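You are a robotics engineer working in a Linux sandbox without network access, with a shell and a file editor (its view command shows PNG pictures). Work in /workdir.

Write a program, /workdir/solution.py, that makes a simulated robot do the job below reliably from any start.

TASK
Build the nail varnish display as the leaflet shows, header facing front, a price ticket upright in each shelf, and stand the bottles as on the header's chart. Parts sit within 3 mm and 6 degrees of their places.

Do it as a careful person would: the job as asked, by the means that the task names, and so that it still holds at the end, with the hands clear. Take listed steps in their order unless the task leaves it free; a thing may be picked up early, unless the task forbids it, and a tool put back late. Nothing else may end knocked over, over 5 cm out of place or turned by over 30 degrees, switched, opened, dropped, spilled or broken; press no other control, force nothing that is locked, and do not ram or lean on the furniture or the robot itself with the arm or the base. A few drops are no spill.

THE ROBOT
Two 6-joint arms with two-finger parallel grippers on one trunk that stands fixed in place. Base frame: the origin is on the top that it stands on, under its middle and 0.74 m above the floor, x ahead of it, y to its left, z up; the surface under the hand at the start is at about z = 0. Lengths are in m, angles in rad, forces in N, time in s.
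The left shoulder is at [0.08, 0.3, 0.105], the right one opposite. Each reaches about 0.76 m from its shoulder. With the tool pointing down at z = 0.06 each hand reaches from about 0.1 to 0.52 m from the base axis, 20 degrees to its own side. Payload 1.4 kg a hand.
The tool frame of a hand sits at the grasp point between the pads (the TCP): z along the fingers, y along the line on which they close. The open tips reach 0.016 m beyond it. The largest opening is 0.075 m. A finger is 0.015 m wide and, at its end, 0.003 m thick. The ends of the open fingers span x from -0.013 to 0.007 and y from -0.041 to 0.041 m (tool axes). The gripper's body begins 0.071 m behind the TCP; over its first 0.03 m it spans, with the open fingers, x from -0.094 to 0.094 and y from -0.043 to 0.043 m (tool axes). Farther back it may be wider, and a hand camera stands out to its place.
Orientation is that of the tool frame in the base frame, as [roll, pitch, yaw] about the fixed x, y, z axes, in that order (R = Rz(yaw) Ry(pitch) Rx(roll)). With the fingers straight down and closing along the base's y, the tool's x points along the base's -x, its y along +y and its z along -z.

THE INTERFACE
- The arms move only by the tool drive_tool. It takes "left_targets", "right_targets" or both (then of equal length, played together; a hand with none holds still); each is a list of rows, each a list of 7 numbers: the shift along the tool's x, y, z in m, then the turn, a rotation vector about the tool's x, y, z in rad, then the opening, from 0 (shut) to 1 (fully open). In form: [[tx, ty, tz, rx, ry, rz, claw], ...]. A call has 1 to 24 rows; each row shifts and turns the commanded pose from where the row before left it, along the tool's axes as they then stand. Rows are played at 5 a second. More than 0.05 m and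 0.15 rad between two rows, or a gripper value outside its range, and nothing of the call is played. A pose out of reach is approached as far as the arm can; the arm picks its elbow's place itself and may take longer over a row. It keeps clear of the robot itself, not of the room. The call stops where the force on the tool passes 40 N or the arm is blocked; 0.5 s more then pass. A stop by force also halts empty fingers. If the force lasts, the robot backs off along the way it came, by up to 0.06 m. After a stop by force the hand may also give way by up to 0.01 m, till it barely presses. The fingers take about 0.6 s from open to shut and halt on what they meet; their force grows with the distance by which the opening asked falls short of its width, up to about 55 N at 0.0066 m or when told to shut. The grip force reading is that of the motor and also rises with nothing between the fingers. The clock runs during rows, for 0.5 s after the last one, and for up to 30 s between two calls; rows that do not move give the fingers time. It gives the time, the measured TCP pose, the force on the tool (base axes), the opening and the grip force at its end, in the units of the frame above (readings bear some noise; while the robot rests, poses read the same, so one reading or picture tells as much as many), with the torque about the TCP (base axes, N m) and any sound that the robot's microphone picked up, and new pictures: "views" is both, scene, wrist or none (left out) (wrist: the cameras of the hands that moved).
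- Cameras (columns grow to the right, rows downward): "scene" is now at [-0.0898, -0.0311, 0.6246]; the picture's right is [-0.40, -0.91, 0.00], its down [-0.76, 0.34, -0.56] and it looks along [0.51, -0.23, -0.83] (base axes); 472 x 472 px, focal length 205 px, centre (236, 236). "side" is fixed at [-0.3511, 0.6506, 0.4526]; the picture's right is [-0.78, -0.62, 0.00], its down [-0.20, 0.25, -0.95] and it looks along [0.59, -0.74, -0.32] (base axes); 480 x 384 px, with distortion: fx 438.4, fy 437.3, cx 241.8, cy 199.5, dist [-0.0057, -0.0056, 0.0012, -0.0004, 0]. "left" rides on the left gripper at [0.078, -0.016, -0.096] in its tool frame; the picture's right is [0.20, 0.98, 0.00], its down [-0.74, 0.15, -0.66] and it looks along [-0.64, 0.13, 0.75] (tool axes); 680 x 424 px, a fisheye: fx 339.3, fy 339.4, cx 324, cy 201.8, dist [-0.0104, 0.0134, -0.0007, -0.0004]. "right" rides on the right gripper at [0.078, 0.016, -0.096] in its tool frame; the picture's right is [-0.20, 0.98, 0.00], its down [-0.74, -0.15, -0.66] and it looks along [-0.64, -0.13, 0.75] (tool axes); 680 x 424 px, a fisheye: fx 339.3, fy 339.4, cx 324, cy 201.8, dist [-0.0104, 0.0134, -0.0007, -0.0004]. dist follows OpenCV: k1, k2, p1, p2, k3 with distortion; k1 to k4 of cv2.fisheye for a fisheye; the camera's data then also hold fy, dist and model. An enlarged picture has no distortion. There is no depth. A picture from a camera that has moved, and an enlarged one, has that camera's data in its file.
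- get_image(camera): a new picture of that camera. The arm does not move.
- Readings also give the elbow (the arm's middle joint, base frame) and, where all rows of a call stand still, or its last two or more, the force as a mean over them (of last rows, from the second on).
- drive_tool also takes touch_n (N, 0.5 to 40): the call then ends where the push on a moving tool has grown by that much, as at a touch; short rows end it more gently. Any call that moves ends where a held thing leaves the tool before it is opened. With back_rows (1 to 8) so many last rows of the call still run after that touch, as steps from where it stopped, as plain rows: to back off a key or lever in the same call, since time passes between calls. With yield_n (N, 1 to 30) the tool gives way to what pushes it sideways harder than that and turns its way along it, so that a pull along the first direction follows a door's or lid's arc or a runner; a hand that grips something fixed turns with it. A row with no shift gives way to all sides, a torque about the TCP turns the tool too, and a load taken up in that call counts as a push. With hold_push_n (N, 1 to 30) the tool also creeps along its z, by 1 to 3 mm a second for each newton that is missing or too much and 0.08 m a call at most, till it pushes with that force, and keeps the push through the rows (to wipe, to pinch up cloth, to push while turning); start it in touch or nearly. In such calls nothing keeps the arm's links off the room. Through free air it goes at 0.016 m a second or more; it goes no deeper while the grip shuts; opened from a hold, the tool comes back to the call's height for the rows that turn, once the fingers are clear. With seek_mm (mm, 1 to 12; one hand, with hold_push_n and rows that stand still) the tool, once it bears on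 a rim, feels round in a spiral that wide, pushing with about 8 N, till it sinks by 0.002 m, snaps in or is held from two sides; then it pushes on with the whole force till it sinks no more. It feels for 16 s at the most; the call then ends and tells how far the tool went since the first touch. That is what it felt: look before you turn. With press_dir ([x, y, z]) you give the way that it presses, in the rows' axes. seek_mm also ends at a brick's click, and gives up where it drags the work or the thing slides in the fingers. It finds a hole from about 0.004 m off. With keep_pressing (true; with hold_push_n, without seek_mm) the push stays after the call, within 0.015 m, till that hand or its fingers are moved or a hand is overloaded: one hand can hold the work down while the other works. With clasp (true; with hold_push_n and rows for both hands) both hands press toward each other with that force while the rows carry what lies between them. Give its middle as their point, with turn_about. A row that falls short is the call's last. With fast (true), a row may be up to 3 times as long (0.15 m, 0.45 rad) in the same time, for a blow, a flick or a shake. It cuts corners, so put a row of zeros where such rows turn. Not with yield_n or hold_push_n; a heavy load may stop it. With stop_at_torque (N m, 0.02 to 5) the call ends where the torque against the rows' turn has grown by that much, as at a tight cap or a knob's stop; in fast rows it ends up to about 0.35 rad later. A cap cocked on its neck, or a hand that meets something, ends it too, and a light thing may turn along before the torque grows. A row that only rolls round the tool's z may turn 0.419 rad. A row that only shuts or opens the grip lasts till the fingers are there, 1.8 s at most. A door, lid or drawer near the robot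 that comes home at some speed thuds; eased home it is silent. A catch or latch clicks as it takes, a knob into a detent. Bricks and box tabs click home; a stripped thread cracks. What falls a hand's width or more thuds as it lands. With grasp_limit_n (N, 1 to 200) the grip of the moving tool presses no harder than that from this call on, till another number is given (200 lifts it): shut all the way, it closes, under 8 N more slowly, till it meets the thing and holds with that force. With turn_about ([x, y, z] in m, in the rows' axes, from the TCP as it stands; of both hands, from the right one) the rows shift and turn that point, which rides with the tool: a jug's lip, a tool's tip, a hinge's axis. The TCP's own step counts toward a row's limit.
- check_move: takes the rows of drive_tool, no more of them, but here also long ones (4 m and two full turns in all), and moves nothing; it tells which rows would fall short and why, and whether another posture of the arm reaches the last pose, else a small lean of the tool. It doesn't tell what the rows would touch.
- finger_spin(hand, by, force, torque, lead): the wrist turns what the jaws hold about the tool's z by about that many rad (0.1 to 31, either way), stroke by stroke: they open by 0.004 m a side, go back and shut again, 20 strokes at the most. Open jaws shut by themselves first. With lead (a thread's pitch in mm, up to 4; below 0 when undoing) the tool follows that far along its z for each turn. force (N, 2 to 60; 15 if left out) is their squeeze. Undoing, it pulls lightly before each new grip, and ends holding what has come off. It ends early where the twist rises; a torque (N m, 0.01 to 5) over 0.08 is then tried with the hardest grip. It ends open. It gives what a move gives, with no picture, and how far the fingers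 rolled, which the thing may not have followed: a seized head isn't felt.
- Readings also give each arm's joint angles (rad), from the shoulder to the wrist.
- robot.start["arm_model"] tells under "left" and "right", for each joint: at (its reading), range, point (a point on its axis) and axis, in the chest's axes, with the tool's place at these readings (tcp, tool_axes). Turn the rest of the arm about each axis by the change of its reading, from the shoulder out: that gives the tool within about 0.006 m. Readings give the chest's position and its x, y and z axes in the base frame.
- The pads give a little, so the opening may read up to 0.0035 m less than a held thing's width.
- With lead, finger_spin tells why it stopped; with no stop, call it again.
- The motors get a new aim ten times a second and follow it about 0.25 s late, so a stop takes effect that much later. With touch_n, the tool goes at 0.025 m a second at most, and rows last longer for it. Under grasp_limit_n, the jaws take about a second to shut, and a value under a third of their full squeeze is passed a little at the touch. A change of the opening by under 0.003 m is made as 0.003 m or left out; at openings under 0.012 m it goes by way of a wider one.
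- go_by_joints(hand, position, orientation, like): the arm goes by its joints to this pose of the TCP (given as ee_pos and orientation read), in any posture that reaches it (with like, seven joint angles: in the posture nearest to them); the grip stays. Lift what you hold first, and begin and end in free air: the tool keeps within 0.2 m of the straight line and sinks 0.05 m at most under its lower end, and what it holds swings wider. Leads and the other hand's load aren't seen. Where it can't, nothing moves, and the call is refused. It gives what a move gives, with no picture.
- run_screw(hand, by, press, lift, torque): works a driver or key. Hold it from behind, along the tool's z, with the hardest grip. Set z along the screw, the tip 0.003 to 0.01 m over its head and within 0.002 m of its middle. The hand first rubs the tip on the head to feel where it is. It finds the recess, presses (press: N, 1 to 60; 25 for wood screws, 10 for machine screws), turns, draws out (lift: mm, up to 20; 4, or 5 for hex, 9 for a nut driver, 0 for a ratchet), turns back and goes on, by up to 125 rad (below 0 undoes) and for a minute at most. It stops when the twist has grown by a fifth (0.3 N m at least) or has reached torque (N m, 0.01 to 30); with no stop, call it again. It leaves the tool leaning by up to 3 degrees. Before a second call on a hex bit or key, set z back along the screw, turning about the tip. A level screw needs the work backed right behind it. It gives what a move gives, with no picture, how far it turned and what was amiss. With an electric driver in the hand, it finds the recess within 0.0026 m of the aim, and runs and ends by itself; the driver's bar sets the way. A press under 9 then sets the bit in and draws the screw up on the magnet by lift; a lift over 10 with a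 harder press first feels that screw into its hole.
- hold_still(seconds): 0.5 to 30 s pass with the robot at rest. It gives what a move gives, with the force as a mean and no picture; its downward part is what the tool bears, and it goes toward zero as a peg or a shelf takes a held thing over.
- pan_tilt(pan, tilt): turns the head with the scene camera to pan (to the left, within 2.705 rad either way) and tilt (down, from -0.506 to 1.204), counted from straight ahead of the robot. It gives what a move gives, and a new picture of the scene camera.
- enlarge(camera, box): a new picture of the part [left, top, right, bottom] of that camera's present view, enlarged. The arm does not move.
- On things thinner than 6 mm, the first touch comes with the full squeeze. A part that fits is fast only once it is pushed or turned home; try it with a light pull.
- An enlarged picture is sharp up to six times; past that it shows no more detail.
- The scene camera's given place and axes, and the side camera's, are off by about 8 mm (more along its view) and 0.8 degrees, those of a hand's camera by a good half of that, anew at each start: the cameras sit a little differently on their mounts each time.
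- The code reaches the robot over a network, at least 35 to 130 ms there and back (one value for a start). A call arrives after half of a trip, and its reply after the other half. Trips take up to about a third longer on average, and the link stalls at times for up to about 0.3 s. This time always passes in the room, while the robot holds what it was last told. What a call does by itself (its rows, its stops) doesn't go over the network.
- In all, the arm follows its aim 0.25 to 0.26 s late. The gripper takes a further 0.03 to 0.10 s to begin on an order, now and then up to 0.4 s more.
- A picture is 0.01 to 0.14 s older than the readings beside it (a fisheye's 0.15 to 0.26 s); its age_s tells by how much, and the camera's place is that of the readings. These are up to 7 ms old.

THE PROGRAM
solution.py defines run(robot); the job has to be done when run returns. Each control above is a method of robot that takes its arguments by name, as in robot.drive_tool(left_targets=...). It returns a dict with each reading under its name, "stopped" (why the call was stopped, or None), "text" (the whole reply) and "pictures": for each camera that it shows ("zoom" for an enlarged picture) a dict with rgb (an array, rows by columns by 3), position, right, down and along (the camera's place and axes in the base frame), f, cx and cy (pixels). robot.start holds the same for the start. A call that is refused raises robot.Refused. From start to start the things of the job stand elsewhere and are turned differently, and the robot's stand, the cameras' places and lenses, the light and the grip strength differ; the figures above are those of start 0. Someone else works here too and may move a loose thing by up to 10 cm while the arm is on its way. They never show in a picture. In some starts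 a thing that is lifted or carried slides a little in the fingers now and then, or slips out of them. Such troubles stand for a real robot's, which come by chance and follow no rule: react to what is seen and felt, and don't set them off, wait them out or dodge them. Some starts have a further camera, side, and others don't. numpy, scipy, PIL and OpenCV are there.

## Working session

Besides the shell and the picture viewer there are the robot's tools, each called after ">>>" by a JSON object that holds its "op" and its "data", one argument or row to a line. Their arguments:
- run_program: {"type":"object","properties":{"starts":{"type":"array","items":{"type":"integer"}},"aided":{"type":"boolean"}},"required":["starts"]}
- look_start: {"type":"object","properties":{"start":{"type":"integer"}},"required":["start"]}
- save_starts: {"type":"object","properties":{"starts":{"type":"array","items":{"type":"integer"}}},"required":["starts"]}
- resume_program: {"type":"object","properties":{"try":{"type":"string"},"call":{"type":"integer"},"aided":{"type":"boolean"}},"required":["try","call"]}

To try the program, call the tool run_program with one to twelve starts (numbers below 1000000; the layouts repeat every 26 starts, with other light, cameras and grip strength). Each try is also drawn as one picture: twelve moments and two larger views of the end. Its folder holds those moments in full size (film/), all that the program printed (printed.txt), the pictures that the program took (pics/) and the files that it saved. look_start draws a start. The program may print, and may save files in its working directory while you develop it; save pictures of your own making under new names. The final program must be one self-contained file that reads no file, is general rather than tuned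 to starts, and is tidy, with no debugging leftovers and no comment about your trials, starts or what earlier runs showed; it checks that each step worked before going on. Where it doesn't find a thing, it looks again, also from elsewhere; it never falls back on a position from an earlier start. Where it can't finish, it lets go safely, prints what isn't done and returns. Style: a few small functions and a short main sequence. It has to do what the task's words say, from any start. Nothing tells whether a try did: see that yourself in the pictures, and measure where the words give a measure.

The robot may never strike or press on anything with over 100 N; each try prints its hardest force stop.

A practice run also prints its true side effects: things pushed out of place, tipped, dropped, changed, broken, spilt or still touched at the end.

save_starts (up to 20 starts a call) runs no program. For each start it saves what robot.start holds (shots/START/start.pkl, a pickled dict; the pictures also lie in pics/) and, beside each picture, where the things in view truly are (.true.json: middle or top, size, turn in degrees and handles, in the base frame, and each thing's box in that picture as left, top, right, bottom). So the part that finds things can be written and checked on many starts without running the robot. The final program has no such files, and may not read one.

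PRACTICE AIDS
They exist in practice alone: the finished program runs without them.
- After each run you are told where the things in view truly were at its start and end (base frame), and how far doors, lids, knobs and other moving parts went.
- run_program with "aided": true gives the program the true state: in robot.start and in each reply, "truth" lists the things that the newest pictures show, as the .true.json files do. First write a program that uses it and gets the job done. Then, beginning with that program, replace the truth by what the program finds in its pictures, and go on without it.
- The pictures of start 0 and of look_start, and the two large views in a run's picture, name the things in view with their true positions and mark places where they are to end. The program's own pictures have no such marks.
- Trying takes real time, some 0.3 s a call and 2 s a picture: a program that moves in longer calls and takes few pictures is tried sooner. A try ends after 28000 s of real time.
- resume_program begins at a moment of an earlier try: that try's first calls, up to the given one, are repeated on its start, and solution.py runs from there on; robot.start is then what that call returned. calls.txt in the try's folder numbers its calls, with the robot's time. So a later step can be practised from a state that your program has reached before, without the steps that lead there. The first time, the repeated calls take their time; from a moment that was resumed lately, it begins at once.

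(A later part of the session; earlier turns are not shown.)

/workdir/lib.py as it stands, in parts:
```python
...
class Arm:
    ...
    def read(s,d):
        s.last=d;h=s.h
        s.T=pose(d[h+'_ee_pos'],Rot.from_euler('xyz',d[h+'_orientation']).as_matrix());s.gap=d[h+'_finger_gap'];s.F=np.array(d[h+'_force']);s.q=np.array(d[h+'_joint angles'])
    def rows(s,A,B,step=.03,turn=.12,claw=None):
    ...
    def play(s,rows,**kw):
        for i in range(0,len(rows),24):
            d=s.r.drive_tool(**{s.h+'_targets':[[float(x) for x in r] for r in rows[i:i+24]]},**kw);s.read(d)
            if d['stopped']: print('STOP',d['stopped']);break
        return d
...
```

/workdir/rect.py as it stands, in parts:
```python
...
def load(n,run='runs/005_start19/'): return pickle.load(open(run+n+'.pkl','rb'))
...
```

View /workdir/pics/m1.png

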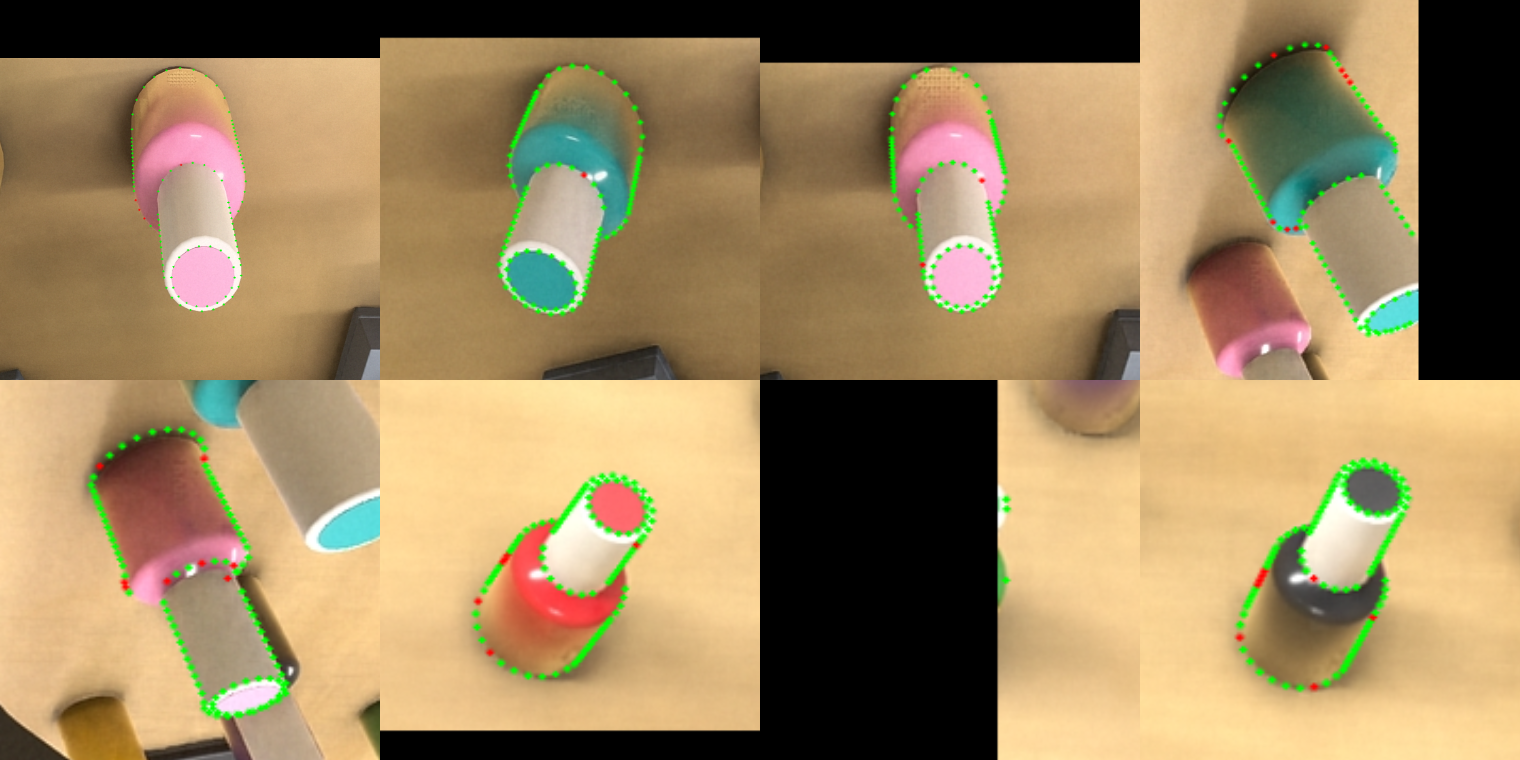

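```bash
mkdir -p /workdir/src; cd /workdir; cat > src/1_geometry.py <<'E'
"""Builds the nail varnish display: sides, shelves, header, tickets, then the bottles.

Parts are found by fitting their known outlines to enlarged pictures. The display's base
also serves as the target on which arms and cameras are calibrated. Poses are 4x4 matrices
in the robot's base frame; the parts' drawings are in mm.
"""
import itertools

import cv2
import numpy as np
from scipy import ndimage
from scipy.optimize import linear_sum_assignment
from scipy.sparse.csgraph import dijkstra
from scipy.spatial.transform import Rotation

MM, DEG = 1e-3, np.pi / 180
X, Y, Z = np.eye(3)


class Trouble(Exception):
    """A step did not work out; it may be tried again."""


# ---------------------------------------------------------------- geometry

def unit(v):
    return v / (np.linalg.norm(v, axis=-1, keepdims=True) + 1e-12)


def frame(place=(0, 0, 0), turn=(0, 0, 0)):
    """The pose, or poses, at a place with a rotation vector."""
    place, turn = np.broadcast_arrays(np.asarray(place, float), np.asarray(turn, float))
    pose = np.zeros(place.shape[:-1] + (4, 4))
    pose[..., :3, :3] = Rotation.from_rotvec(turn.reshape(-1, 3).copy()).as_matrix().reshape(place.shape + (3,))
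    pose[..., :3, 3], pose[..., 3, 3] = place, 1
    return pose


def twist(x):
    return frame(x[..., :3], x[..., 3:])


def inv(pose):
    return np.linalg.inv(pose)


def offset(a, b):
    """Shift and turn from pose a to pose b, in a's axes."""
    step = inv(a) @ b
    return np.r_[step[:3, 3], Rotation.from_matrix(step[:3, :3]).as_rotvec()]


def apply(pose, points):
    return np.asarray(points) @ np.swapaxes(pose[..., :3, :3], -1, -2) + (pose[..., None, :3, 3] if pose.ndim > 2 else pose[:3, 3])


def yaw_of(pose):
    return np.arctan2(pose[1, 0], pose[0, 0])


def raised(pose, height):
    return frame(Z * height) @ pose


def backed(tool, distance):
    return tool @ frame(-Z * distance)


def grid(*axes):
    """All combinations of the given values, one to a row."""
    return np.stack(np.meshgrid(*axes, indexing='ij'), -1).reshape(-1, len(axes)).astype(float)


def span(reach, step):
    return np.arange(-int(reach / step), int(reach / step) + 1) * step


def pointing(places, heading, tilt, lean=0):
    """Tool poses: fingers down, tipped by tilt toward the heading and by lean sideways."""
    heading, tilt, lean = (np.asarray(a, float)[..., None] for a in (heading, tilt, lean))
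    return frame(places, Z * heading) @ frame(turn=X * lean) @ frame(turn=Y * (np.pi - tilt))


def boxes_of(spans):
    """Boxes (rows of centre, half size and axes) from x0, x1, y0, y1, z0, z1 in mm."""
    spans = np.reshape(spans, (-1, 3, 2)) * MM
    return np.c_[spans.mean(2), abs(spans[..., 1] - spans[..., 0]) / 2, np.tile(np.eye(3).ravel(), (len(spans), 1))]


def placed(boxes, pose):
    return np.c_[apply(pose, boxes[:, :3]), boxes[:, 3:6], (pose[:3, :3] @ boxes[:, 6:].reshape(-1, 3, 3)).reshape(-1, 9)]


def in_box_axes(points, boxes):
    """Points (..., 3) as seen from each box: (..., boxes, 3)."""
    axes = boxes[:, 6:].reshape(-1, 3, 3)
    local = points @ np.hstack(axes) - np.einsum('ki,kij->kj', boxes[:, :3], axes).ravel()
    return local.reshape(points.shape[:-1] + (-1, 3))


def box_distance(points, boxes):
    """Distance from each point to the nearest box."""
    if not len(boxes):
        return np.ones(points.shape[:-1])
    outside = np.maximum(abs(in_box_axes(points, boxes)) - boxes[:, 3:6], 0)
    return np.sqrt(np.einsum('...i,...i', outside, outside).min(-1))


def behind_boxes(eye, points, boxes, grow):
    if not len(boxes) or not len(points):
        return np.zeros(len(points), bool)
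    start, half = in_box_axes(eye, boxes), boxes[:, 3:6] + grow
    ray = in_box_axes(points, boxes) - start + 1e-12
    a, b = (-half - start) / ray, (half - start) / ray
    enter, leave = np.minimum(a, b).max(-1), np.maximum(a, b).min(-1)
    return ((enter < leave) & (enter < 1) & (leave > 0)).any(1)


def behind_balls(eye, points, balls, grow):
    """Balls are rows of centre and radius."""
    ray, centre = points - eye, balls[:, :3] - eye
    along, length = ray @ centre.T, (ray ** 2).sum(1)[:, None]
    share = np.clip(along / length, 0, 1)
    return ((centre ** 2).sum(1) - 2 * share * along + share ** 2 * length < (balls[:, 3] + grow) ** 2).any(1)


E
cat > src/2_parts.py <<'E'
# ---------------------------------------------------------------- the parts

class Shape:
    """A part's drawing: edges to look for, boxes that it fills, points that show its colour."""

    def __init__(self, tint=None, tinted=(), holder=()):
        self.tint, self.tinted, self.holder = tint, np.array(tinted) * MM, boxes_of(holder)
        self.edges, self.boxes, self.balls = np.zeros((0, 13)), boxes_of(()), np.zeros((0, 4))

    def edge(self, a, b, face, other_face, rounding=0):
        a, b = np.array(a, float), np.array(b, float)
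        count = max(1, int(np.linalg.norm(b - a) / 2))
        rest = np.r_[unit(b - a), face, other_face, rounding * MM]
        self.edges = np.vstack([self.edges] + [np.r_[(a + (b - a) * (k + .5) / count) * MM, rest] for k in range(count)])

    def mark(self, points, face):
        for a, b in zip(points, points[1:]):
            self.edge(a, b, face, face)

    def prism(self, outline, axis, low, high, rounding=0):
        """An anticlockwise outline drawn out along an axis; a third number thins that corner."""
        def corner(point, level):
            return np.insert(np.array(point[:2], float), axis, np.sign(level) * point[2] / 2 if point[2:] else level)

        def outward(a, b):
            return unit(np.insert([b[1] - a[1], a[0] - b[0]], axis, 0.))

        for before, a, b in zip(outline[-1:] + outline, outline, outline[1:] + outline[:1]):
            for level, face in ((high, np.eye(3)[axis]), (low, -np.eye(3)[axis])):
                self.edge(corner(a, level), corner(b, level), face, outward(a, b), rounding)
            if (a[0] - before[0]) * (b[1] - a[1]) > (a[1] - before[1]) * (b[0] - a[0]):
                self.edge(corner(a, low), corner(a, high), outward(before, a), outward(a, b), rounding)

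    def fill(self, *spans):
        box = boxes_of(spans)[0]
        radius = box[3:6].min()
        counts = np.ceil(2 * (box[3:6] - radius) / max(radius, 14 * MM)).astype(int) + 1
        centres = box[:3] + grid(*(np.linspace(-h, h, n) for h, n in zip(box[3:6] - radius, counts)))
        self.boxes = np.vstack([self.boxes, box])
        self.balls = np.vstack([self.balls, np.c_[centres, np.full(len(centres), radius)]])

    def block(self, x0, x1, y0, y1, z0, z1, rounding=0):
        self.fill(x0, x1, y0, y1, z0, z1)
        self.prism([(x0, y0), (x1, y0), (x1, y1), (x0, y1)], 2, z0, z1, rounding)


def rectangle(x, y, half_x, half_y, z):
    return [(x + i * half_x, y + j * half_y, z) for i, j in ((-1, -1), (1, -1), (1, 1), (-1, 1), (-1, -1))]


def arc(x, y, z, radius, start=0, end=360, pieces=24):
    return [(x + radius * np.cos(a), y + radius * np.sin(a), z) for a in np.linspace(start, end, pieces + 1) * DEG]


def base_shape():
    shape = Shape('pink', grid((-40, -20, 0, 20, 40), (-77,), (6,)))
    shape.block(-94.9, 94.9, -86.9, 86.9, 0, 6, 1.3)
    for x in (-70, 70):
        for wall, cap in ((-7.2, -83.7), (3, 79.7)):
            shape.block(x + wall, x + wall + 4.2, -79.7, 79.7, 6, 24.1, 1.3)
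            shape.block(x - 7.2, x + 7.2, cap, cap + 4, 6, 24.8, 1.3)
    shape.mark(rectangle(0, -77.05, 50, 9.05, 6.45), Z)
    return shape


def side_shape():
    shape = Shape('purple', [(0, -60, 20), (0, -10, 45), (0, 35, 70), (0, 64, 100), (0, 60, 45), (0, 15, 30)],
                  (-28, 28, -64, 64, -6, 18))
    outline = [(-79, 2.5), (-76.5, 0), (76.5, 0), (79, 2.5), (79, 112), (73.1, 112), (71.5, 110.4), (71.5, 92),
               (67.5, 92), (67.5, 110.4), (65.9, 112), (60, 112)]
    for back, front, tab, z in ((60, 13, 42, 80), (13, -33, -4, 52), (-33, -79, -50, 24)):
        outline += [(back, z), (tab + 7, z), (tab + 7, z + 6.2), (tab + 4.5, z + 11.2, 2), (tab - 4.5, z + 11.2, 2),
                    (tab - 7, z + 6.2), (tab - 7, z), (front, z)]
        shape.fill(-2.5, 2.5, front, back, 0, z)
        shape.fill(-2, 2, tab - 6, tab + 6, z, z + 11)
    shape.fill(-2.5, 2.5, 60, 79, 0, 92)
    for y in (60, 71.5):
        shape.fill(-2.5, 2.5, y, y + 7.5, 92, 112)
    shape.prism(outline, 0, -2.5, 2.5)
    return shape


def shelf_shape():
    shape = Shape('white', grid((-80, -58, -20, 20, 58, 80), (-8, 16), (16,)))
    shape.block(-86, 86, -21.5, 21.5, 0, 16)
    shape.mark(rectangle(0, -15.5, 25.9, 1.7, 16), Z)
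    for x in (-70, 70):
        shape.mark(rectangle(x, 6, 3.2, 7.7, 16), Z)
    for x in (-39.6, 0, 39.6):
        shape.mark(arc(x, 5.7, 16, 12.65, pieces=36), Z)
    return shape


def header_shape():
    shape = Shape('pink', [(x, 0, z) for x in (-75, -35, 5, 40, 75) for z in (40, 65)] + [(-75, 0, 125), (5, 0, 128)],
                  (-53, 53, -18, 18, -6, 20))
    outline = [(-86, 0)]
    for x in (-70, 70):
        outline += [(x - 5.8, 0), (x - 3.3, 2.5), (x - 3.3, 8), (x + 3.3, 8), (x + 3.3, 2.5), (x + 5.8, 0)]
    shape.prism(outline + [(86, 0), (86, 129.6), (80.6, 135), (-80.6, 135), (-86, 129.6)], 1, -1.5, 1.5)
    shape.fill(-86, 86, -1.5, 1.5, 0, 135)
    for outline in [rectangle(48, 102.15, 30, 26.15, 0)] + [arc(x, z, 0, 7.2, pieces=16) for x, _, z in CHART / MM]:
        shape.mark([(x, -1.6, z) for x, z, _ in outline], -Y)
    return shape


def ticket_shape():
    shape = Shape('yellow', grid((-20, 0, 20), (0,), (17, 30)), (-17, 17, -25, 25, -6, 12))
    shape.prism([(-25, 2.4), (-22.6, 0), (22.6, 0), (25, 2.4), (25, 33.5), (-25, 33.5)], 1, -1, 1)
    shape.fill(-25, 25, -1, 1, 0, 33.5)
    return shape


def bottle_shape():
    """Drawn as it looks from its -y side; it is turned to face each camera."""
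    shape = Shape('white', [(0, -7, 48), (0, -7, 58)])
    lines = [arc(0, 0, 65.5, 7.14, 0, 180, 12), arc(0, 0, 66, 5.87), arc(0, 0, 37.6, 7.27, 195, 345, 10),
             arc(0, 0, 2.2, 11.8, 180, 360, 14), arc(0, 0, 30.9, 12, 0, 40, 4), arc(0, 0, 30.9, 12, 140, 180, 4)]
    for way in (-1, 1):
        lines += [[(way * 7.27, 0, 39), (way * 7.14, 0, 65)], [(way * 12, 0, 3), (way * 12, 0, 30)]]
    for line in lines:
        shape.mark(line, (0, -.6, .8))
    shape.fill(-11, 11, -11, 11, 0, 37)
    shape.fill(-7, 7, -7, 7, 37, 66)
    return shape


# The chart's dots on the header, and the seats on the base in the leaflet's order: bottles from the back row on.
CHART = np.array([(x, -1.6, z) for z in (118.2, 102, 85.8) for x in (30, 48, 66)]) * MM
SHELVES = [(0, -56, 30), (0, -10, 58), (0, 36, 86)]
SEATS = {'side': [(-70, 0, 6), (70, 0, 6)], 'shelf': SHELVES, 'header': [(0, 69.5, 90)],
         'ticket': [(0, y - 15.5, z + 6) for _, y, z in SHELVES[::-1]],
         'bottle': [(x, y + 5.7, z + 6) for _, y, z in SHELVES[::-1] for x in (-39.6, 0, 39.6)]}
SEATS = {kind: frame(np.array(places) * MM) for kind, places in SEATS.items()}
SHAPES = {'base': base_shape(), 'side': side_shape(), 'shelf': shelf_shape(), 'header': header_shape(),
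          'ticket': ticket_shape(), 'bottle': bottle_shape()}
COUNTS = {'base': 1, **{kind: len(seats) for kind, seats in SEATS.items()}}


def rest_height(kind):
    return 6 * MM if len(SHAPES[kind].holder) else 0


E
cat > src/3_vision.py <<'E'
# ---------------------------------------------------------------- vision

TINTS = {'pink': (305, 358, .15, .75), 'purple': (250, 305, .2, 1), 'yellow': (44, 70, .5, 1), 'white': (0, 360, 0, .3)}


class View:
    """A pinhole picture with its camera's pose, and the balls of the robot that may hide things in it."""

    def __init__(self, image, pose, focal, centre, balls):
        self.image = cv2.GaussianBlur(image.astype(np.float32), (0, 0), .7)
        self.pose, self.eye, self.focal, self.centre, self.balls = pose, pose[:3, 3], focal, np.array(centre), balls
        self.size, self.maps = np.array(image.shape[1::-1]), {}

    def pixels(self, points):
        local = (points - self.eye) @ self.pose[:3, :3]
        return self.focal * local[..., :2] / np.maximum(local[..., 2:], 1e-4) + self.centre

    def shows(self, points):
        pixels = self.pixels(points)
        return ((pixels > 3) & (pixels < self.size - 4)).all(-1)

    def colours(self, pixels):
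        spots = pixels.reshape(len(pixels), -1, 2).astype(np.float32)
        found = cv2.remap(self.image, spots, None, cv2.INTER_LINEAR, borderMode=cv2.BORDER_REPLICATE)
        return found.reshape(pixels.shape[:-1] + (3,))

    def look_up(self, table, pixels, shrink=1, layer=0):
        x, y = (np.clip((pixels[..., k] + .5) / shrink, 0, table.shape[2 - k] - 1).astype(int) for k in (0, 1))
        return table[layer, y, x]

    def tinted(self, tint, points):
        """Whether the picture has this tint at, or right beside, the points."""
        if tint not in self.maps:
            hue, saturation, value = cv2.split(cv2.cvtColor(self.image, cv2.COLOR_RGB2HSV))
            low, high, pale, deep = TINTS[tint]
            mask = (hue >= low) & (hue <= high) & (saturation >= pale) & (saturation <= deep) & (value > 35)
            self.maps[tint] = np.pad(ndimage.maximum_filter(mask, 5)[1:-1, 1:-1], 1)[None]
        return self.look_up(self.maps[tint], self.pixels(points))

    def edginess(self, shrink):
        """For eight directions, how strong an edge runs that way at each pixel of the shrunken picture."""
        if shrink not in self.maps:
            small = cv2.resize(self.image, None, fx=1 / shrink, fy=1 / shrink, interpolation=cv2.INTER_AREA)
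            dx, dy = cv2.Sobel(small, -1, 1, 0) / 8, cv2.Sobel(small, -1, 0, 1) / 8
            xx, xy, yy = (dx * dx).sum(-1), (dx * dy).sum(-1), (dy * dy).sum(-1)
            strength, layers = np.sqrt(xx + yy), []
            for sin, cos in ((np.sin(a), np.cos(a)) for a in np.arange(8) * np.pi / 8):
                share = (xx * sin ** 2 - 2 * xy * sin * cos + yy * cos ** 2) / (xx + yy + 1e-6)
                layers.append(np.pad(cv2.GaussianBlur(share ** 3 * strength / (strength + 8), (0, 0), 1)[1:-1, 1:-1], 1))
            self.maps[shrink] = np.array(layers, np.float32)
        return self.maps[shrink]


def facing(view, kind, poses):
    """Bottles are turned about their axis to face the camera; other parts stay as they are."""
    if kind != 'bottle':
        return poses
    eye = inv(poses) @ np.r_[view.eye, 1]
    return poses @ frame(turn=Z * np.arctan2(eye[..., :1], -eye[..., 1:2]))


def seen_edges(view, shape, pose, boxes):
    """Points and directions, in the part's axes, of the edges that nothing hides."""
    points, along, face, other_face, rounding = np.split(shape.edges, [3, 6, 9, 12], 1)
    eye = apply(inv(pose), view.eye)
    sight = unit(eye - points)
    a, b = (face * sight).sum(1), (other_face * sight).sum(1)
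    outward = unit(np.cross(along, sight))
    outward *= np.sign((outward * (face + other_face)).sum(1))[:, None]
    points = points + rounding * (np.where((a * b < 0)[:, None], outward, unit(face + other_face)) - face - other_face)
    world = apply(pose, points)
    seen = (np.maximum(a, b) > .05) & view.shows(world)
    if shape is not SHAPES['bottle']:
        seen[seen] = ~behind_boxes(eye, points[seen], shape.boxes, -.4 * MM)
    seen[seen] = ~behind_boxes(view.eye, world[seen], boxes, .7 * MM) & ~behind_balls(view.eye, world[seen], view.balls, 1.5 * MM)
    return points[seen], along[seen]


def edge_scores(view, points, along, poses, step, faces=None):
    """How well edges lie on the picture's edges at each pose, with a tolerance of about half a step."""
    distance = np.linalg.norm(poses[:, :3, 3] - view.eye, axis=1).mean()
    depth = max((poses[:, :3, 3].mean(0) - view.eye) @ view.pose[:3, 2], distance / 2)
    shrink = int(np.clip(round(.6 * step * view.focal / depth), 1, 8))
    scores = []
    for some in np.array_split(poses, len(poses) // 2000 + 1):
        pixels = view.pixels(apply(some, points))
        run = view.pixels(apply(some, points + along * MM)) - pixels
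        layer = np.round(np.arctan2(run[..., 1], run[..., 0]) * 8 / np.pi).astype(int) % 8
        found = view.look_up(view.edginess(shrink), pixels, shrink, layer)
        if faces is not None:
            sight = (inv(some) @ np.r_[view.eye, 1])[:, None, :3] - points
            found = found * (np.maximum((sight * faces[:, :3]).sum(-1), (sight * faces[:, 3:]).sum(-1)) > 0)
        scores.append(found.mean(1))
    return np.concatenate(scores)


def edge_offsets(view, pixels, normals, reach):
    """Places and weights of the picture's edges along each normal."""
    steps = np.arange(-reach - 2, reach + 3)
    sideways = np.array([-1.5, 0, 1.5])[:, None] * (normals[:, ::-1] * [-1, 1])[:, None, None]
    profile = view.colours(pixels[:, None, None] + steps[:, None, None] * normals[:, None, None] + sideways).mean(2)
    slope = np.linalg.norm(profile[:, 2:] - profile[:, :-2], axis=-1) / 2
    a, b, c = slope[:, :-2], slope[:, 1:-1], slope[:, 2:]
    peak = (b > a) & (b >= c) & (b > 2)
    return steps[2:-2] + peak * .5 * (a - c) / np.minimum(a - 2 * b + c, -1e-6), peak * b / (b + 5)


class Fit:
    """A part's pose pulled onto the picture's edges, from a guess that is good within the given spread."""

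    def __init__(self, view, kind, guess, spread, boxes, widths=(3, 2, 1.5, 1, 1)):
        self.pose, self.quality, self.seen = guess, 0, 0
        points, along = seen_edges(view, SHAPES[kind], guess, boxes)
        if len(points) < 12:
            return
        prior, rows = np.diag(1 / np.square(spread)), np.arange(len(points))
        for width in widths:
            world = apply(self.pose, points)
            pixels = view.pixels(world)
            normals = unit(view.pixels(apply(self.pose, points + along * 1e-4)) - pixels)[:, ::-1] * [1, -1]
            places, weights = edge_offsets(view, pixels, normals, int(2.5 * width) + 2)
            local = (world - view.eye) @ view.pose[:3, :3]
            pull = view.focal / local[:, 2:] * np.c_[normals, -(normals * local[:, :2]).sum(1) / local[:, 2]]
            pull = pull @ view.pose[:3, :3].T @ self.pose[:3, :3]
            jacobian, drift, step = np.c_[pull, np.cross(points, pull)], offset(guess, self.pose), np.zeros(6)
            for _ in range(4):
                match = weights * np.exp(-.5 * ((places - (jacobian @ step)[:, None]) / width) ** 2)
                best = match.argmax(1)
                weighted = jacobian.T * match[rows, best] / width ** 2
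                step = np.linalg.solve(weighted @ jacobian + prior, weighted @ places[rows, best] - prior @ drift)
            self.pose = self.pose @ twist(step)
        self.quality, self.seen = match[rows, best].mean(), len(points) / len(SHAPES[kind].edges)
        self.covariance = np.linalg.inv(weighted @ jacobian + prior)


def best_apart(poses, scores, count, distance):
    """The best poses, none of which lies like a better one."""
    marks = np.c_[poses[:, :3, 3], poses[:, :3, 0] * 40 * MM]
    scores, chosen = scores.copy(), []
    while len(chosen) < count and scores.max() > 0:
        chosen.append(scores.argmax())
        scores[np.linalg.norm(marks - marks[chosen[-1]], axis=1) < distance] = 0
    return poses[chosen]


def track(view, kind, poses, step, spread, boxes):
    """The best fit of a part that lies at about one of the poses, which are a step apart."""
    poses = facing(view, kind, poses)
    middle = poses[len(poses) // 2]
    points, along = seen_edges(view, SHAPES[kind], middle, boxes)
    fits = [Fit(view, kind, middle, spread, boxes)]
    if len(points) >= 12:
        thin = len(points) // 150 + 1
        scores = edge_scores(view, points[::thin], along[::thin], poses, step)
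        width = max(3, .7 * step * view.focal / np.linalg.norm(middle[:3, 3] - view.eye))
        widths = (width, (width + 2) / 2, 2, 1.5, 1, 1)
        fits += [Fit(view, kind, pose, spread, boxes, widths) for pose in best_apart(poses, scores, 4, 1.5 * step)]
    return max(fits, key=lambda fit: fit.quality)


def resting_spread(kind):
    tilt = (3 if len(SHAPES[kind].holder) else .7) * DEG
    return np.array([5 * MM, 5 * MM, 2 * MM, tilt, .7 * DEG if kind != 'side' else tilt, .01 * DEG if kind == 'bottle' else 3 * DEG])


def detect(view, kind, boxes, places):
    """Fits, best first, of parts of one kind that rest at any of the places, turned any way."""
    shape, poses = SHAPES[kind], []
    places = places + Z * rest_height(kind)
    for yaw in [0] if kind == 'bottle' else np.arange(0, 360, 4) * DEG:
        turned = apply(frame(turn=Z * yaw), shape.tinted)
        left = places[view.tinted(shape.tint, places + turned[0])]
        left = left[view.tinted(shape.tint, left[:, None] + turned).mean(1) > .8]
        poses.append(frame(left, Z * yaw))
    poses = np.concatenate(poses)
    for count, keep in ((25, 3000), (200, 1000)):
        if not len(poses):
            return []
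        poses = facing(view, kind, poses)
        edges = shape.edges[::len(shape.edges) // count + 1]
        scores = edge_scores(view, edges[:, :3], edges[:, 3:6], poses, 3 * MM * (2 if count < 50 else 1), edges[:, 6:12])
        best = np.argsort(-scores)[:keep]
        poses, scores = poses[best], scores[best]
    fits = []
    for pose in best_apart(poses, scores, 6 + 3 * COUNTS[kind], 9 * MM):
        hidden_by = np.vstack([boxes, placed(shape.holder, pose)])
        fits.append(Fit(view, kind, pose, resting_spread(kind), hidden_by))
    return sorted(fits, key=lambda fit: -fit.quality)


E
cat > build.py <<'E'
import glob,sys
src=''.join(open(f).read() for f in sorted(glob.glob('/workdir/src/*.py'))).rstrip()+'\n'
open('/workdir/core.py','w').write(src)
if len(sys.argv)>1: open('/workdir/solution.py','w').write(src)
E
cat > dbg.py <<'E'
import pickle,time,glob,sys,os
from core import *
import core
np.set_printoptions(precision=3,suppress=True,linewidth=200)
def draw(view,kind,pose,im,boxes=boxes_of(()),col=(0,255,0),scale=1):
    P,_=seen_edges(view,SHAPES[kind],pose,boxes)
    for u in view.pixels(apply(pose,P)): cv2.circle(im,tuple(((u+.5)*scale*16-8).astype(int).tolist()),10,col,-1,cv2.LINE_AA,4)
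def bgr(view): return np.clip(view.image,0,255).astype(np.uint8)[...,::-1].copy()
def stack(ims,cols):
    h=max(i.shape[0] for i in ims);w=max(i.shape[1] for i in ims);W=np.zeros((h*((len(ims)+cols-1)//cols),w*cols,3),np.uint8)
    for k,i in enumerate(ims): W[k//cols*h:k//cols*h+i.shape[0],k%cols*w:k%cols*w+i.shape[1]]=i
    return W
def fmt(x): return np.r_[x[:3]/MM,x[3:]/DEG].round(1)
E
cat > t1.py <<'E'
from dbg import *
def cam(p): 
    T=np.eye(4);T[:3,:3]=Rotation.from_matrix(np.c_[p['right'],p['down'],p['along']]).as_matrix();T[:3,3]=p['position'];return T
def mosaic(ref,tiles):
    eye=np.array(ref['position']);pose=frame(eye,np.pi*unit(X-Y));f=eye[2]/MM;c=np.array([650-eye[1]/MM,800-eye[0]/MM])
    out=None
    for p in [ref]+tiles:
        K=np.array([[p['f'],0,p['cx']-.5],[0,p['f'],p['cy']-.5],[0,0,1]]);H=K@cam(p)[:3,:3].T@pose[:3,:3]@np.linalg.inv([[f,0,c[0]],[0,f,c[1]],[0,0,1]])
        w=cv2.warpPerspective(np.dstack([p['rgb'],np.ones(p['rgb'].shape[:2])]).astype(np.float32),H,(1600,900),flags=cv2.INTER_LINEAR|cv2.WARP_INVERSE_MAP)
        m=w[...,3]>.999
        if out is None: out=w[...,:3]
        elif m.any(): out[m]=w[m][:,:3]*out[m].mean()/w[m][:,:3].mean()
    return View(out,pose,f,c,np.array([[0,0,-1,0.]]))
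ims=[]
for s in map(int,sys.argv[1:]):
    o=pickle.load(open(f'runs/010_start{s}/survey.pkl','rb'));v=mosaic(o['scene'],o['tiles']);im=bgr(v)
    places=grid(np.arange(.05,.72,.003),np.arange(-.85,.6,.003),[0])
    for k in SHAPES:
        t=time.time();F=detect(v,k,boxes_of(()),places);out=[]
        for f in F:
            if all(np.linalg.norm(f.pose[:2,3]-g.pose[:2,3])>.015 for g in out): out.append(f)
        print(s,k,'%.1fs'%(time.time()-t),' '.join('%.2f'%f.quality for f in out[:COUNTS[k]+3]))
        for i,f in enumerate(out[:COUNTS[k]+1]): draw(v,k,f.pose,im,col=(0,255,0) if i<COUNTS[k] else (255,0,0))
    ims.append(im)
cv2.imwrite('pics/m1.png',stack(ims[:2],1));cv2.imwrite('pics/m2.png',stack(ims[-2:],1))
E
python3 build.py; python3 t1.py 3 8 15 22
```

```text
3 base 1.0s 0.85
3 side 0.5s 0.73 0.71 0.70 0.68 0.68
3 shelf 10.8s 0.80 0.79 0.79 0.38 0.32
3 header 0.7s 0.83 0.46 0.29
3 ticket 0.4s 0.84 0.82 0.77
3 bottle 0.4s 0.72 0.69 0.69 0.69 0.68 0.67 0.66 0.66 0.61 0.57 0.52 0.48
8 base 1.2s 0.76 0.47
8 side 0.5s 0.52 0.45 0.43 0.38 0.33
8 shelf 8.7s 0.83 0.82 0.82 0.45 0.41
8 header 0.7s 0.76 0.46 0.46 0.31
8 ticket 0.5s 0.64 0.59 0.52 0.51 0.48
8 bottle 0.4s 0.65 0.64 0.64 0.61 0.60 0.55 0.55 0.55 0.45 0.43 0.42 0.40
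15 base 1.2s 0.80 0.34
15 side 0.5s 0.65 0.53 0.53 0.50 0.49
15 shelf 9.8s 0.85 0.82 0.57 0.55 0.54 0.46
15 header 0.7s 0.80 0.48 0.34 0.31
15 ticket 0.5s 0.74 0.74 0.66 0.59
15 bottle 0.4s 0.67 0.67 0.67 0.66 0.66 0.63 0.62 0.60 0.43 0.43 0.42 0.41
22 base 1.1s 0.76 0.36
22 side 0.5s 0.39 0.34 0.33 0.30 0.30
22 shelf 7.6s 0.79 0.77 0.49 0.44 0.43
22 header 0.7s 0.80 0.45 0.35
22 ticket 0.5s 0.67 0.63 0.53 0.44 0.36
22 bottle 0.3s 0.61 0.59 0.59 0.55 0.54 0.52 0.43 0.42 0.42 0.41 0.39 0.38
```

View /workdir/pics/m1.png

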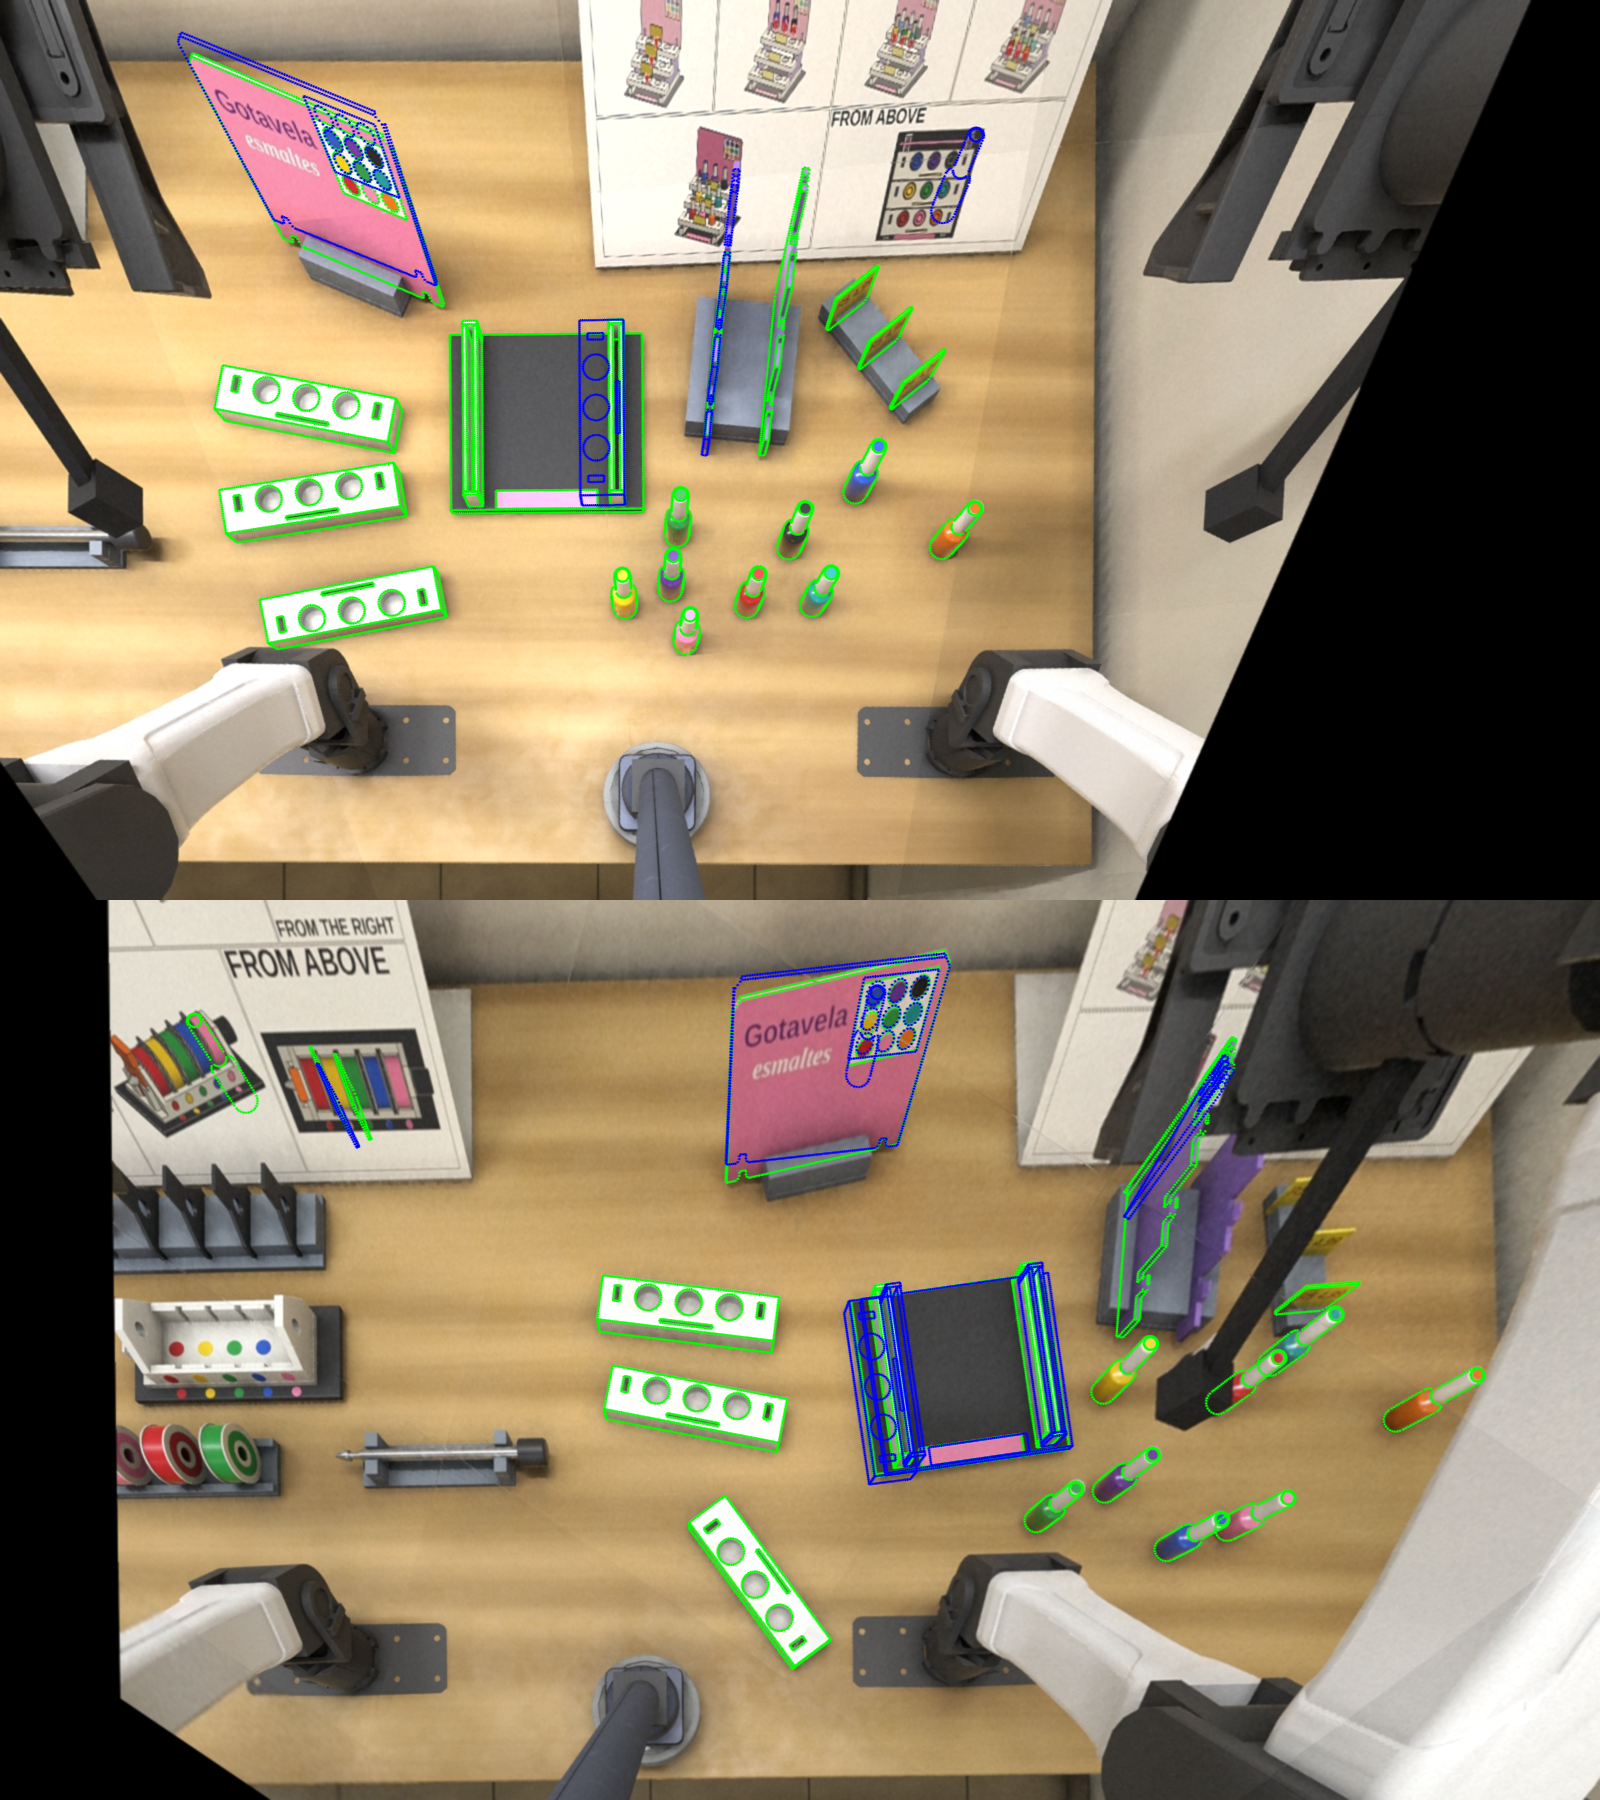

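```bash
cd /workdir
cat > src/4_arm.py <<'E'
# ---------------------------------------------------------------- the arms

UPPER_ARM, FOREARM, WRIST, ELBOW_KINK = .264, .2522, .074, .2403
WRIST_TO_TCP = np.array([.044, 0, .1663])
JOINT_RANGE = np.array([(-2.5, 2.5), (-1.536, 2.059), (ELBOW_KINK, 3.054), (-1.536, 1.536), (-1.536, 1.536), (-2.059, 2.059)])
PARKED = np.array([0, -45, 65, 75, 0, 0]) * DEG
FRICTION = np.array([.25, -.7, .9, -.65, .7, .55]) * DEG  # dead band of each joint, signed to shake against each other
WIDEST = 75 * MM


def link_poses(joints):
    """Upper arm, forearm, wrist and tool, from a point on the turning axis at shoulder height."""
    q = np.moveaxis(np.asarray(joints), -1, 0)[..., None]
    upper = frame(turn=Z * q[0]) @ frame(X * .02, Y * q[1])
    fore = upper @ frame(Z * UPPER_ARM, Y * (q[2] - ELBOW_KINK))
    wrist = fore @ frame(Z * FOREARM, Y * q[3])
    return upper, fore, wrist, wrist @ frame(Z * WRIST, -X * q[4]) @ frame(turn=Z * q[5]) @ frame(WRIST_TO_TCP)


def joints_for(tool):
    """The inverse of link_poses; a pose out of reach gives a straight elbow."""
    axes = tool[..., :3, :3]
    x, y, z = np.moveaxis(tool[..., :3, 3] - axes @ WRIST_TO_TCP, -1, 0)
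    swing = np.arctan2(y, x)
    cos, sin = np.cos(swing)[..., None], np.sin(swing)[..., None]
    out, side, up = cos * axes[..., 0, :] + sin * axes[..., 1, :], cos * axes[..., 1, :] - sin * axes[..., 0, :], axes[..., 2, :]
    pitch = np.arctan2(out[..., 2], up[..., 2]) % (2 * np.pi)
    across = np.cos(pitch)[..., None] * out - np.sin(pitch)[..., None] * up
    r, h = np.hypot(x, y) - .02 - WRIST * np.sin(pitch), z - WRIST * np.cos(pitch)
    bend = np.arccos(np.clip((r * r + h * h - UPPER_ARM ** 2 - FOREARM ** 2) / (2 * UPPER_ARM * FOREARM), -1, 1))
    shoulder = np.arctan2(r, h) - np.arctan2(FOREARM * np.sin(bend), UPPER_ARM + FOREARM * np.cos(bend))
    return np.stack([swing, shoulder, bend + ELBOW_KINK, pitch - shoulder - bend - ELBOW_KINK,
                     np.arcsin(np.clip(side[..., 2], -1, 1)), np.arctan2(-across[..., 1], across[..., 0])], -1)


def row_of_balls(a, b, radius):
    count = int(np.linalg.norm(np.subtract(b, a)) / max(1.4 * radius, 4)) + 2
    return np.c_[np.linspace(a, b, count), np.full(count, radius)] * MM


def finger_balls(gap):
    rows = ((14.5, -4, 1.5), (9, -9, 2), (2, -16, 2.5), (-6, -23, 3.2), (-15, -31, 4.8), (-26, -40, 7), (-38, -52, 10), (-52, -75, 13))
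    return np.vstack([row_of_balls((7 - r, way * (gap / MM / 2 + r), z), (back, way * (gap / MM / 2 + r), z), r)
                      for z, back, r in rows for way in (-1, 1)])


def hand_balls(side):
    body = [row_of_balls((x, -30, -76), (x, 30, -76), 15) for x in (-82, -60, -44, -26, -7)]
    return np.vstack(body + [row_of_balls((-44, 0, -110), (-44, 0, -175), 31), row_of_balls((-85, -8, -102), (-85, 8, -102), 16),
                             row_of_balls((-15, 0, -125), (70, side * 15, -114), 8), np.array([89, side * 18, -110, 19]) * MM])


ARM_BALLS = (row_of_balls((0, 0, 50), (0, 0, 264), 40), row_of_balls((-45, 0, 30), (0, 0, 252), 42),
             row_of_balls((-55, 0, 74), (55, 0, 74), 33))


class Arm:
    """One arm. Its joints and tool pose are the true ones, as far as the calibration knows them."""

    def __init__(self, robot, name, errors):
        self.robot, self.name, self.errors, self.hand = robot, name, errors, hand_balls(1 if name == 'right' else -1)
        points = np.array(robot.start['arm_model'][name]['point'])
        self.shoulder = frame(np.r_[points[0, :2], points[1, 2]] + robot.start['chest position'])
        self.opening, self.load, self.bias = WIDEST, None, np.zeros(6)
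        self.read(robot.start)
        self.aim = self.reading

    def read(self, reply):
        self.reading = frame(reply[self.name + '_ee_pos'], Rotation.from_euler('xyz', reply[self.name + '_orientation']).as_rotvec())
        self.gap, self.force = reply[self.name + '_finger_gap'], np.array(reply[self.name + '_force'])

    @property
    def stand(self):
        return self.shoulder @ twist(self.errors[:6])

    @property
    def joints(self):
        return joints_for(inv(self.shoulder) @ self.reading) + self.errors[6:12]

    @property
    def tool(self):
        return self.stand @ link_poses(self.joints)[3]

    def solve(self, tools):
        return joints_for(inv(self.stand) @ tools)

    def leeway(self, joints):
        """How far, in rad, the joints are from the ends of their ranges; a near straight elbow counts as little."""
        joints = joints - self.errors[6:12] * [1, 1, 0, 1, 1, 1]
        room = np.minimum(joints - JOINT_RANGE[:, 0], JOINT_RANGE[:, 1] - joints)
        return np.minimum(room.min(-1), (joints[..., 2] - ELBOW_KINK - .2) / 2)

    def balls(self, joints, gap, load=None):
        """Balls that cover fingers, hand, arm and load (a kind of part and its pose in the tool), in that order."""
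        *links, tool = (self.stand @ pose for pose in link_poses(joints))
        parts = [(tool, finger_balls(gap)), (tool, self.hand), *zip(links, ARM_BALLS)]
        if load:
            parts.append((tool @ load[1], SHAPES[load[0]].balls))
        centres = np.concatenate([apply(pose, balls[:, :3]) for pose, balls in parts], -2)
        return centres, np.concatenate([balls[:, 3] for _, balls in parts])

    def true_camera(self, given):
        """The true pose of a hand camera's picture, from the pose that came with it."""
        lens = frame(apply(inv(self.reading), given[:3, 3]))
        return self.tool @ lens @ twist(self.errors[12:]) @ inv(lens) @ inv(self.reading) @ given

    def play(self, path, **options):
        """Sends one row for each set of joints."""
        aims = self.shoulder @ link_poses(np.array(path) - self.errors[6:12])[3]
        for first in range(0, len(aims), 24):
            rows = []
            for aim in aims[first:first + 24]:
                rows.append([*map(float, offset(self.aim, aim)), float(np.clip(self.opening / WIDEST, 0, 1))])
                self.aim = aim
            reply = self.robot.drive_tool(**{self.name + '_targets': rows}, **options)
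            self.read(reply)
            if reply['stopped']:
                self.aim = self.reading
                raise Trouble(f'{self.name} arm: {reply["stopped"]}')

    @property
    def aimed(self):
        return joints_for(inv(self.shoulder) @ self.aim) + self.errors[6:12]

    def follow(self, corners, pace=1.):
        """Goes through the corners, straight in joint space, and slows down at each."""
        path = []
        for a, b in zip([self.aimed] + corners, corners):
            tools = link_poses(np.linspace(a, b, 9))[3]
            steps = np.array([offset(p, q) for p, q in zip(tools, tools[1:])])
            size = 8 * max(np.linalg.norm(steps[:, :3], axis=1).max() / .045, np.linalg.norm(steps[:, 3:], axis=1).max() / .14)
            path += [*np.linspace(a, b, int(size / pace) + 2)[1:], b]
        self.play(path + [corners[-1]])

    def glide(self, path, shake=2.7):
        """Follows a slow path with a fading shake on every joint, which takes the friction out of them."""
        path = np.array([*path] + [path[-1]] * 6)
        sizes = np.r_[np.ones(len(path) - 6), .85, .7, .55, .4, 0, 0] * (-1) ** np.arange(len(path))
        sizes[0] /= 2
        self.play(path + self.bias + shake * sizes[:, None] * FRICTION)

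    def line(self, start, end, step):
        """Joints along the straight way between two tool poses."""
        move = offset(start, end)
        count = int(np.hypot(np.linalg.norm(move[:3]), .2 * np.linalg.norm(move[3:])) / step) + 1
        return self.solve(start @ twist(np.linspace(0, 1, count + 1)[1:, None] * move))

    def settle(self, goal, tolerance=.8 * MM, tries=3):
        """Glides to a tool pose nearby and learns the bias that brings the joints exactly there."""
        for _ in range(tries):
            self.glide([*self.line(self.tool, goal, 5 * MM), *[self.solve(goal)] * 4])
            miss = offset(self.tool, goal)
            if np.linalg.norm(miss[:3]) + .05 * np.linalg.norm(miss[3:]) < tolerance:
                break
            self.bias = np.clip(self.bias + .8 * (self.solve(goal) - self.joints), -6 * DEG, 6 * DEG)

    def grip(self, opening, **options):
        self.opening = opening
        self.play([self.aimed] * 2, **options)


E
python3 build.py; cat > t2.py <<'E'
from dbg import *
from types import SimpleNamespace as NS
import lib
def cam(p): 
    T=np.eye(4);T[:3,:3]=Rotation.from_matrix(np.c_[p['right'],p['down'],p['along']]).as_matrix();T[:3,3]=p['position'];return T
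st=pickle.load(open('shots/19/start.pkl','rb'));A=Arm(NS(start=st),'right',np.zeros(18))
print(A.joints,st['right_joint angles'],fmt(offset(A.tool,A.reading)),len(A.balls(A.joints,.075)[1]))
print(glob.glob('runs/006_start19/*.pkl'))
ims=[]
for f in sorted(glob.glob('runs/006_start19/g*_T.pkl')):
    T=pickle.load(open(f,'rb'))
    for g in sorted(glob.glob(f[:-6]+'*.pkl')):
        if g==f: continue
        p=pickle.load(open(g,'rb'));A.reading=T if not isinstance(T,tuple) else T[0]
        v=View(p['rgb'],cam(p),p['f'],[p['cx'],p['cy']],None);im=bgr(v);c,r=A.balls(A.joints,.075)
        for u,z,q in zip(v.pixels(c),(c-v.eye)@v.pose[:3,2],r):
            if z>.03: cv2.circle(im,tuple(u.astype(int).tolist()),int(q*v.focal/z),(0,255,0),1,cv2.LINE_AA)
        ims.append(cv2.resize(im,(472,472)));print(g)
for s in (3,22):
    p=pickle.load(open(f'runs/010_start{s}/survey.pkl','rb'));A.reading=p['wrist'][0][1];p=p['scene']
    v=View(p['rgb'],cam(p),p['f'],[p['cx'],p['cy']],None);im=bgr(v);c,r=A.balls(A.joints,.075)
    for u,z,q in zip(v.pixels(c),(c-v.eye)@v.pose[:3,2],r): cv2.circle(im,tuple(u.astype(int).tolist()),int(q*v.focal/z),(0,255,0),1,cv2.LINE_AA)
    ims.append(im)
cv2.imwrite('pics/m1.png',stack(ims[-12:],4))
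E
python3 t2.py
```

```text
[0.0095 0.4526 1.2848 1.426  0.0109 0.0131] [0.009, 0.452, 0.0, 1.285, 1.428, 1.56, 0.012] [ 55.9  -0.5 -17.4   0.2  13.8   0.1] 139
['runs/006_start19/gx0_T.pkl', 'runs/006_start19/gy1w.pkl', 'runs/006_start19/gy1_T.pkl', 'runs/006_start19/gy1z.pkl', 'runs/006_start19/gx20_T.pkl', 'runs/006_start19/gx1w.pkl', 'runs/006_start19/gx20z.pkl', 'runs/006_start19/gy1.pkl', 'runs/006_start19/gy0.pkl', 'runs/006_start19/gx20w.pkl', 'runs/006_start19/gx20.pkl', 'runs/006_start19/gy0_T.pkl', 'runs/006_start19/base1.pkl', 'runs/006_start19/gx21w.pkl', 'runs/006_start19/gy0z.pkl', 'runs/006_start19/gx21.pkl', 'runs/006_start19/base1s.pkl', 'runs/006_start19/gy0w.pkl', 'runs/006_start19/gx21z.pkl', 'runs/006_start19/gx1z.pkl', 'runs/006_start19/gx0w.pkl', 'runs/006_start19/gx21_T.pkl', 'runs/006_start19/gx1.pkl', 'runs/006_start19/gx0.pkl', 'runs/006_start19/base2.pkl', 'runs/006_start19/gx0z.pkl', 'runs/006_start19/gx1_T.pkl', 'runs/006_start19/base0.pkl']
runs/006_start19/gx0.pkl
runs/006_start19/gx0w.pkl
runs/006_start19/gx0z.pkl
runs/006_start19/gx1.pkl
runs/006_start19/gx1w.pkl
runs/006_start19/gx1z.pkl
runs/006_start19/gx20.pkl
runs/006_start19/gx20w.pkl
runs/006_start19/gx20z.pkl
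runs/006_start19/gx21.pkl
runs/006_start19/gx21w.pkl
runs/006_start19/gx21z.pkl
runs/006_start19/gy0.pkl
runs/006_start19/gy0w.pkl
runs/006_start19/gy0z.pkl
runs/006_start19/gy1.pkl
runs/006_start19/gy1w.pkl
runs/006_start19/gy1z.pkl
```

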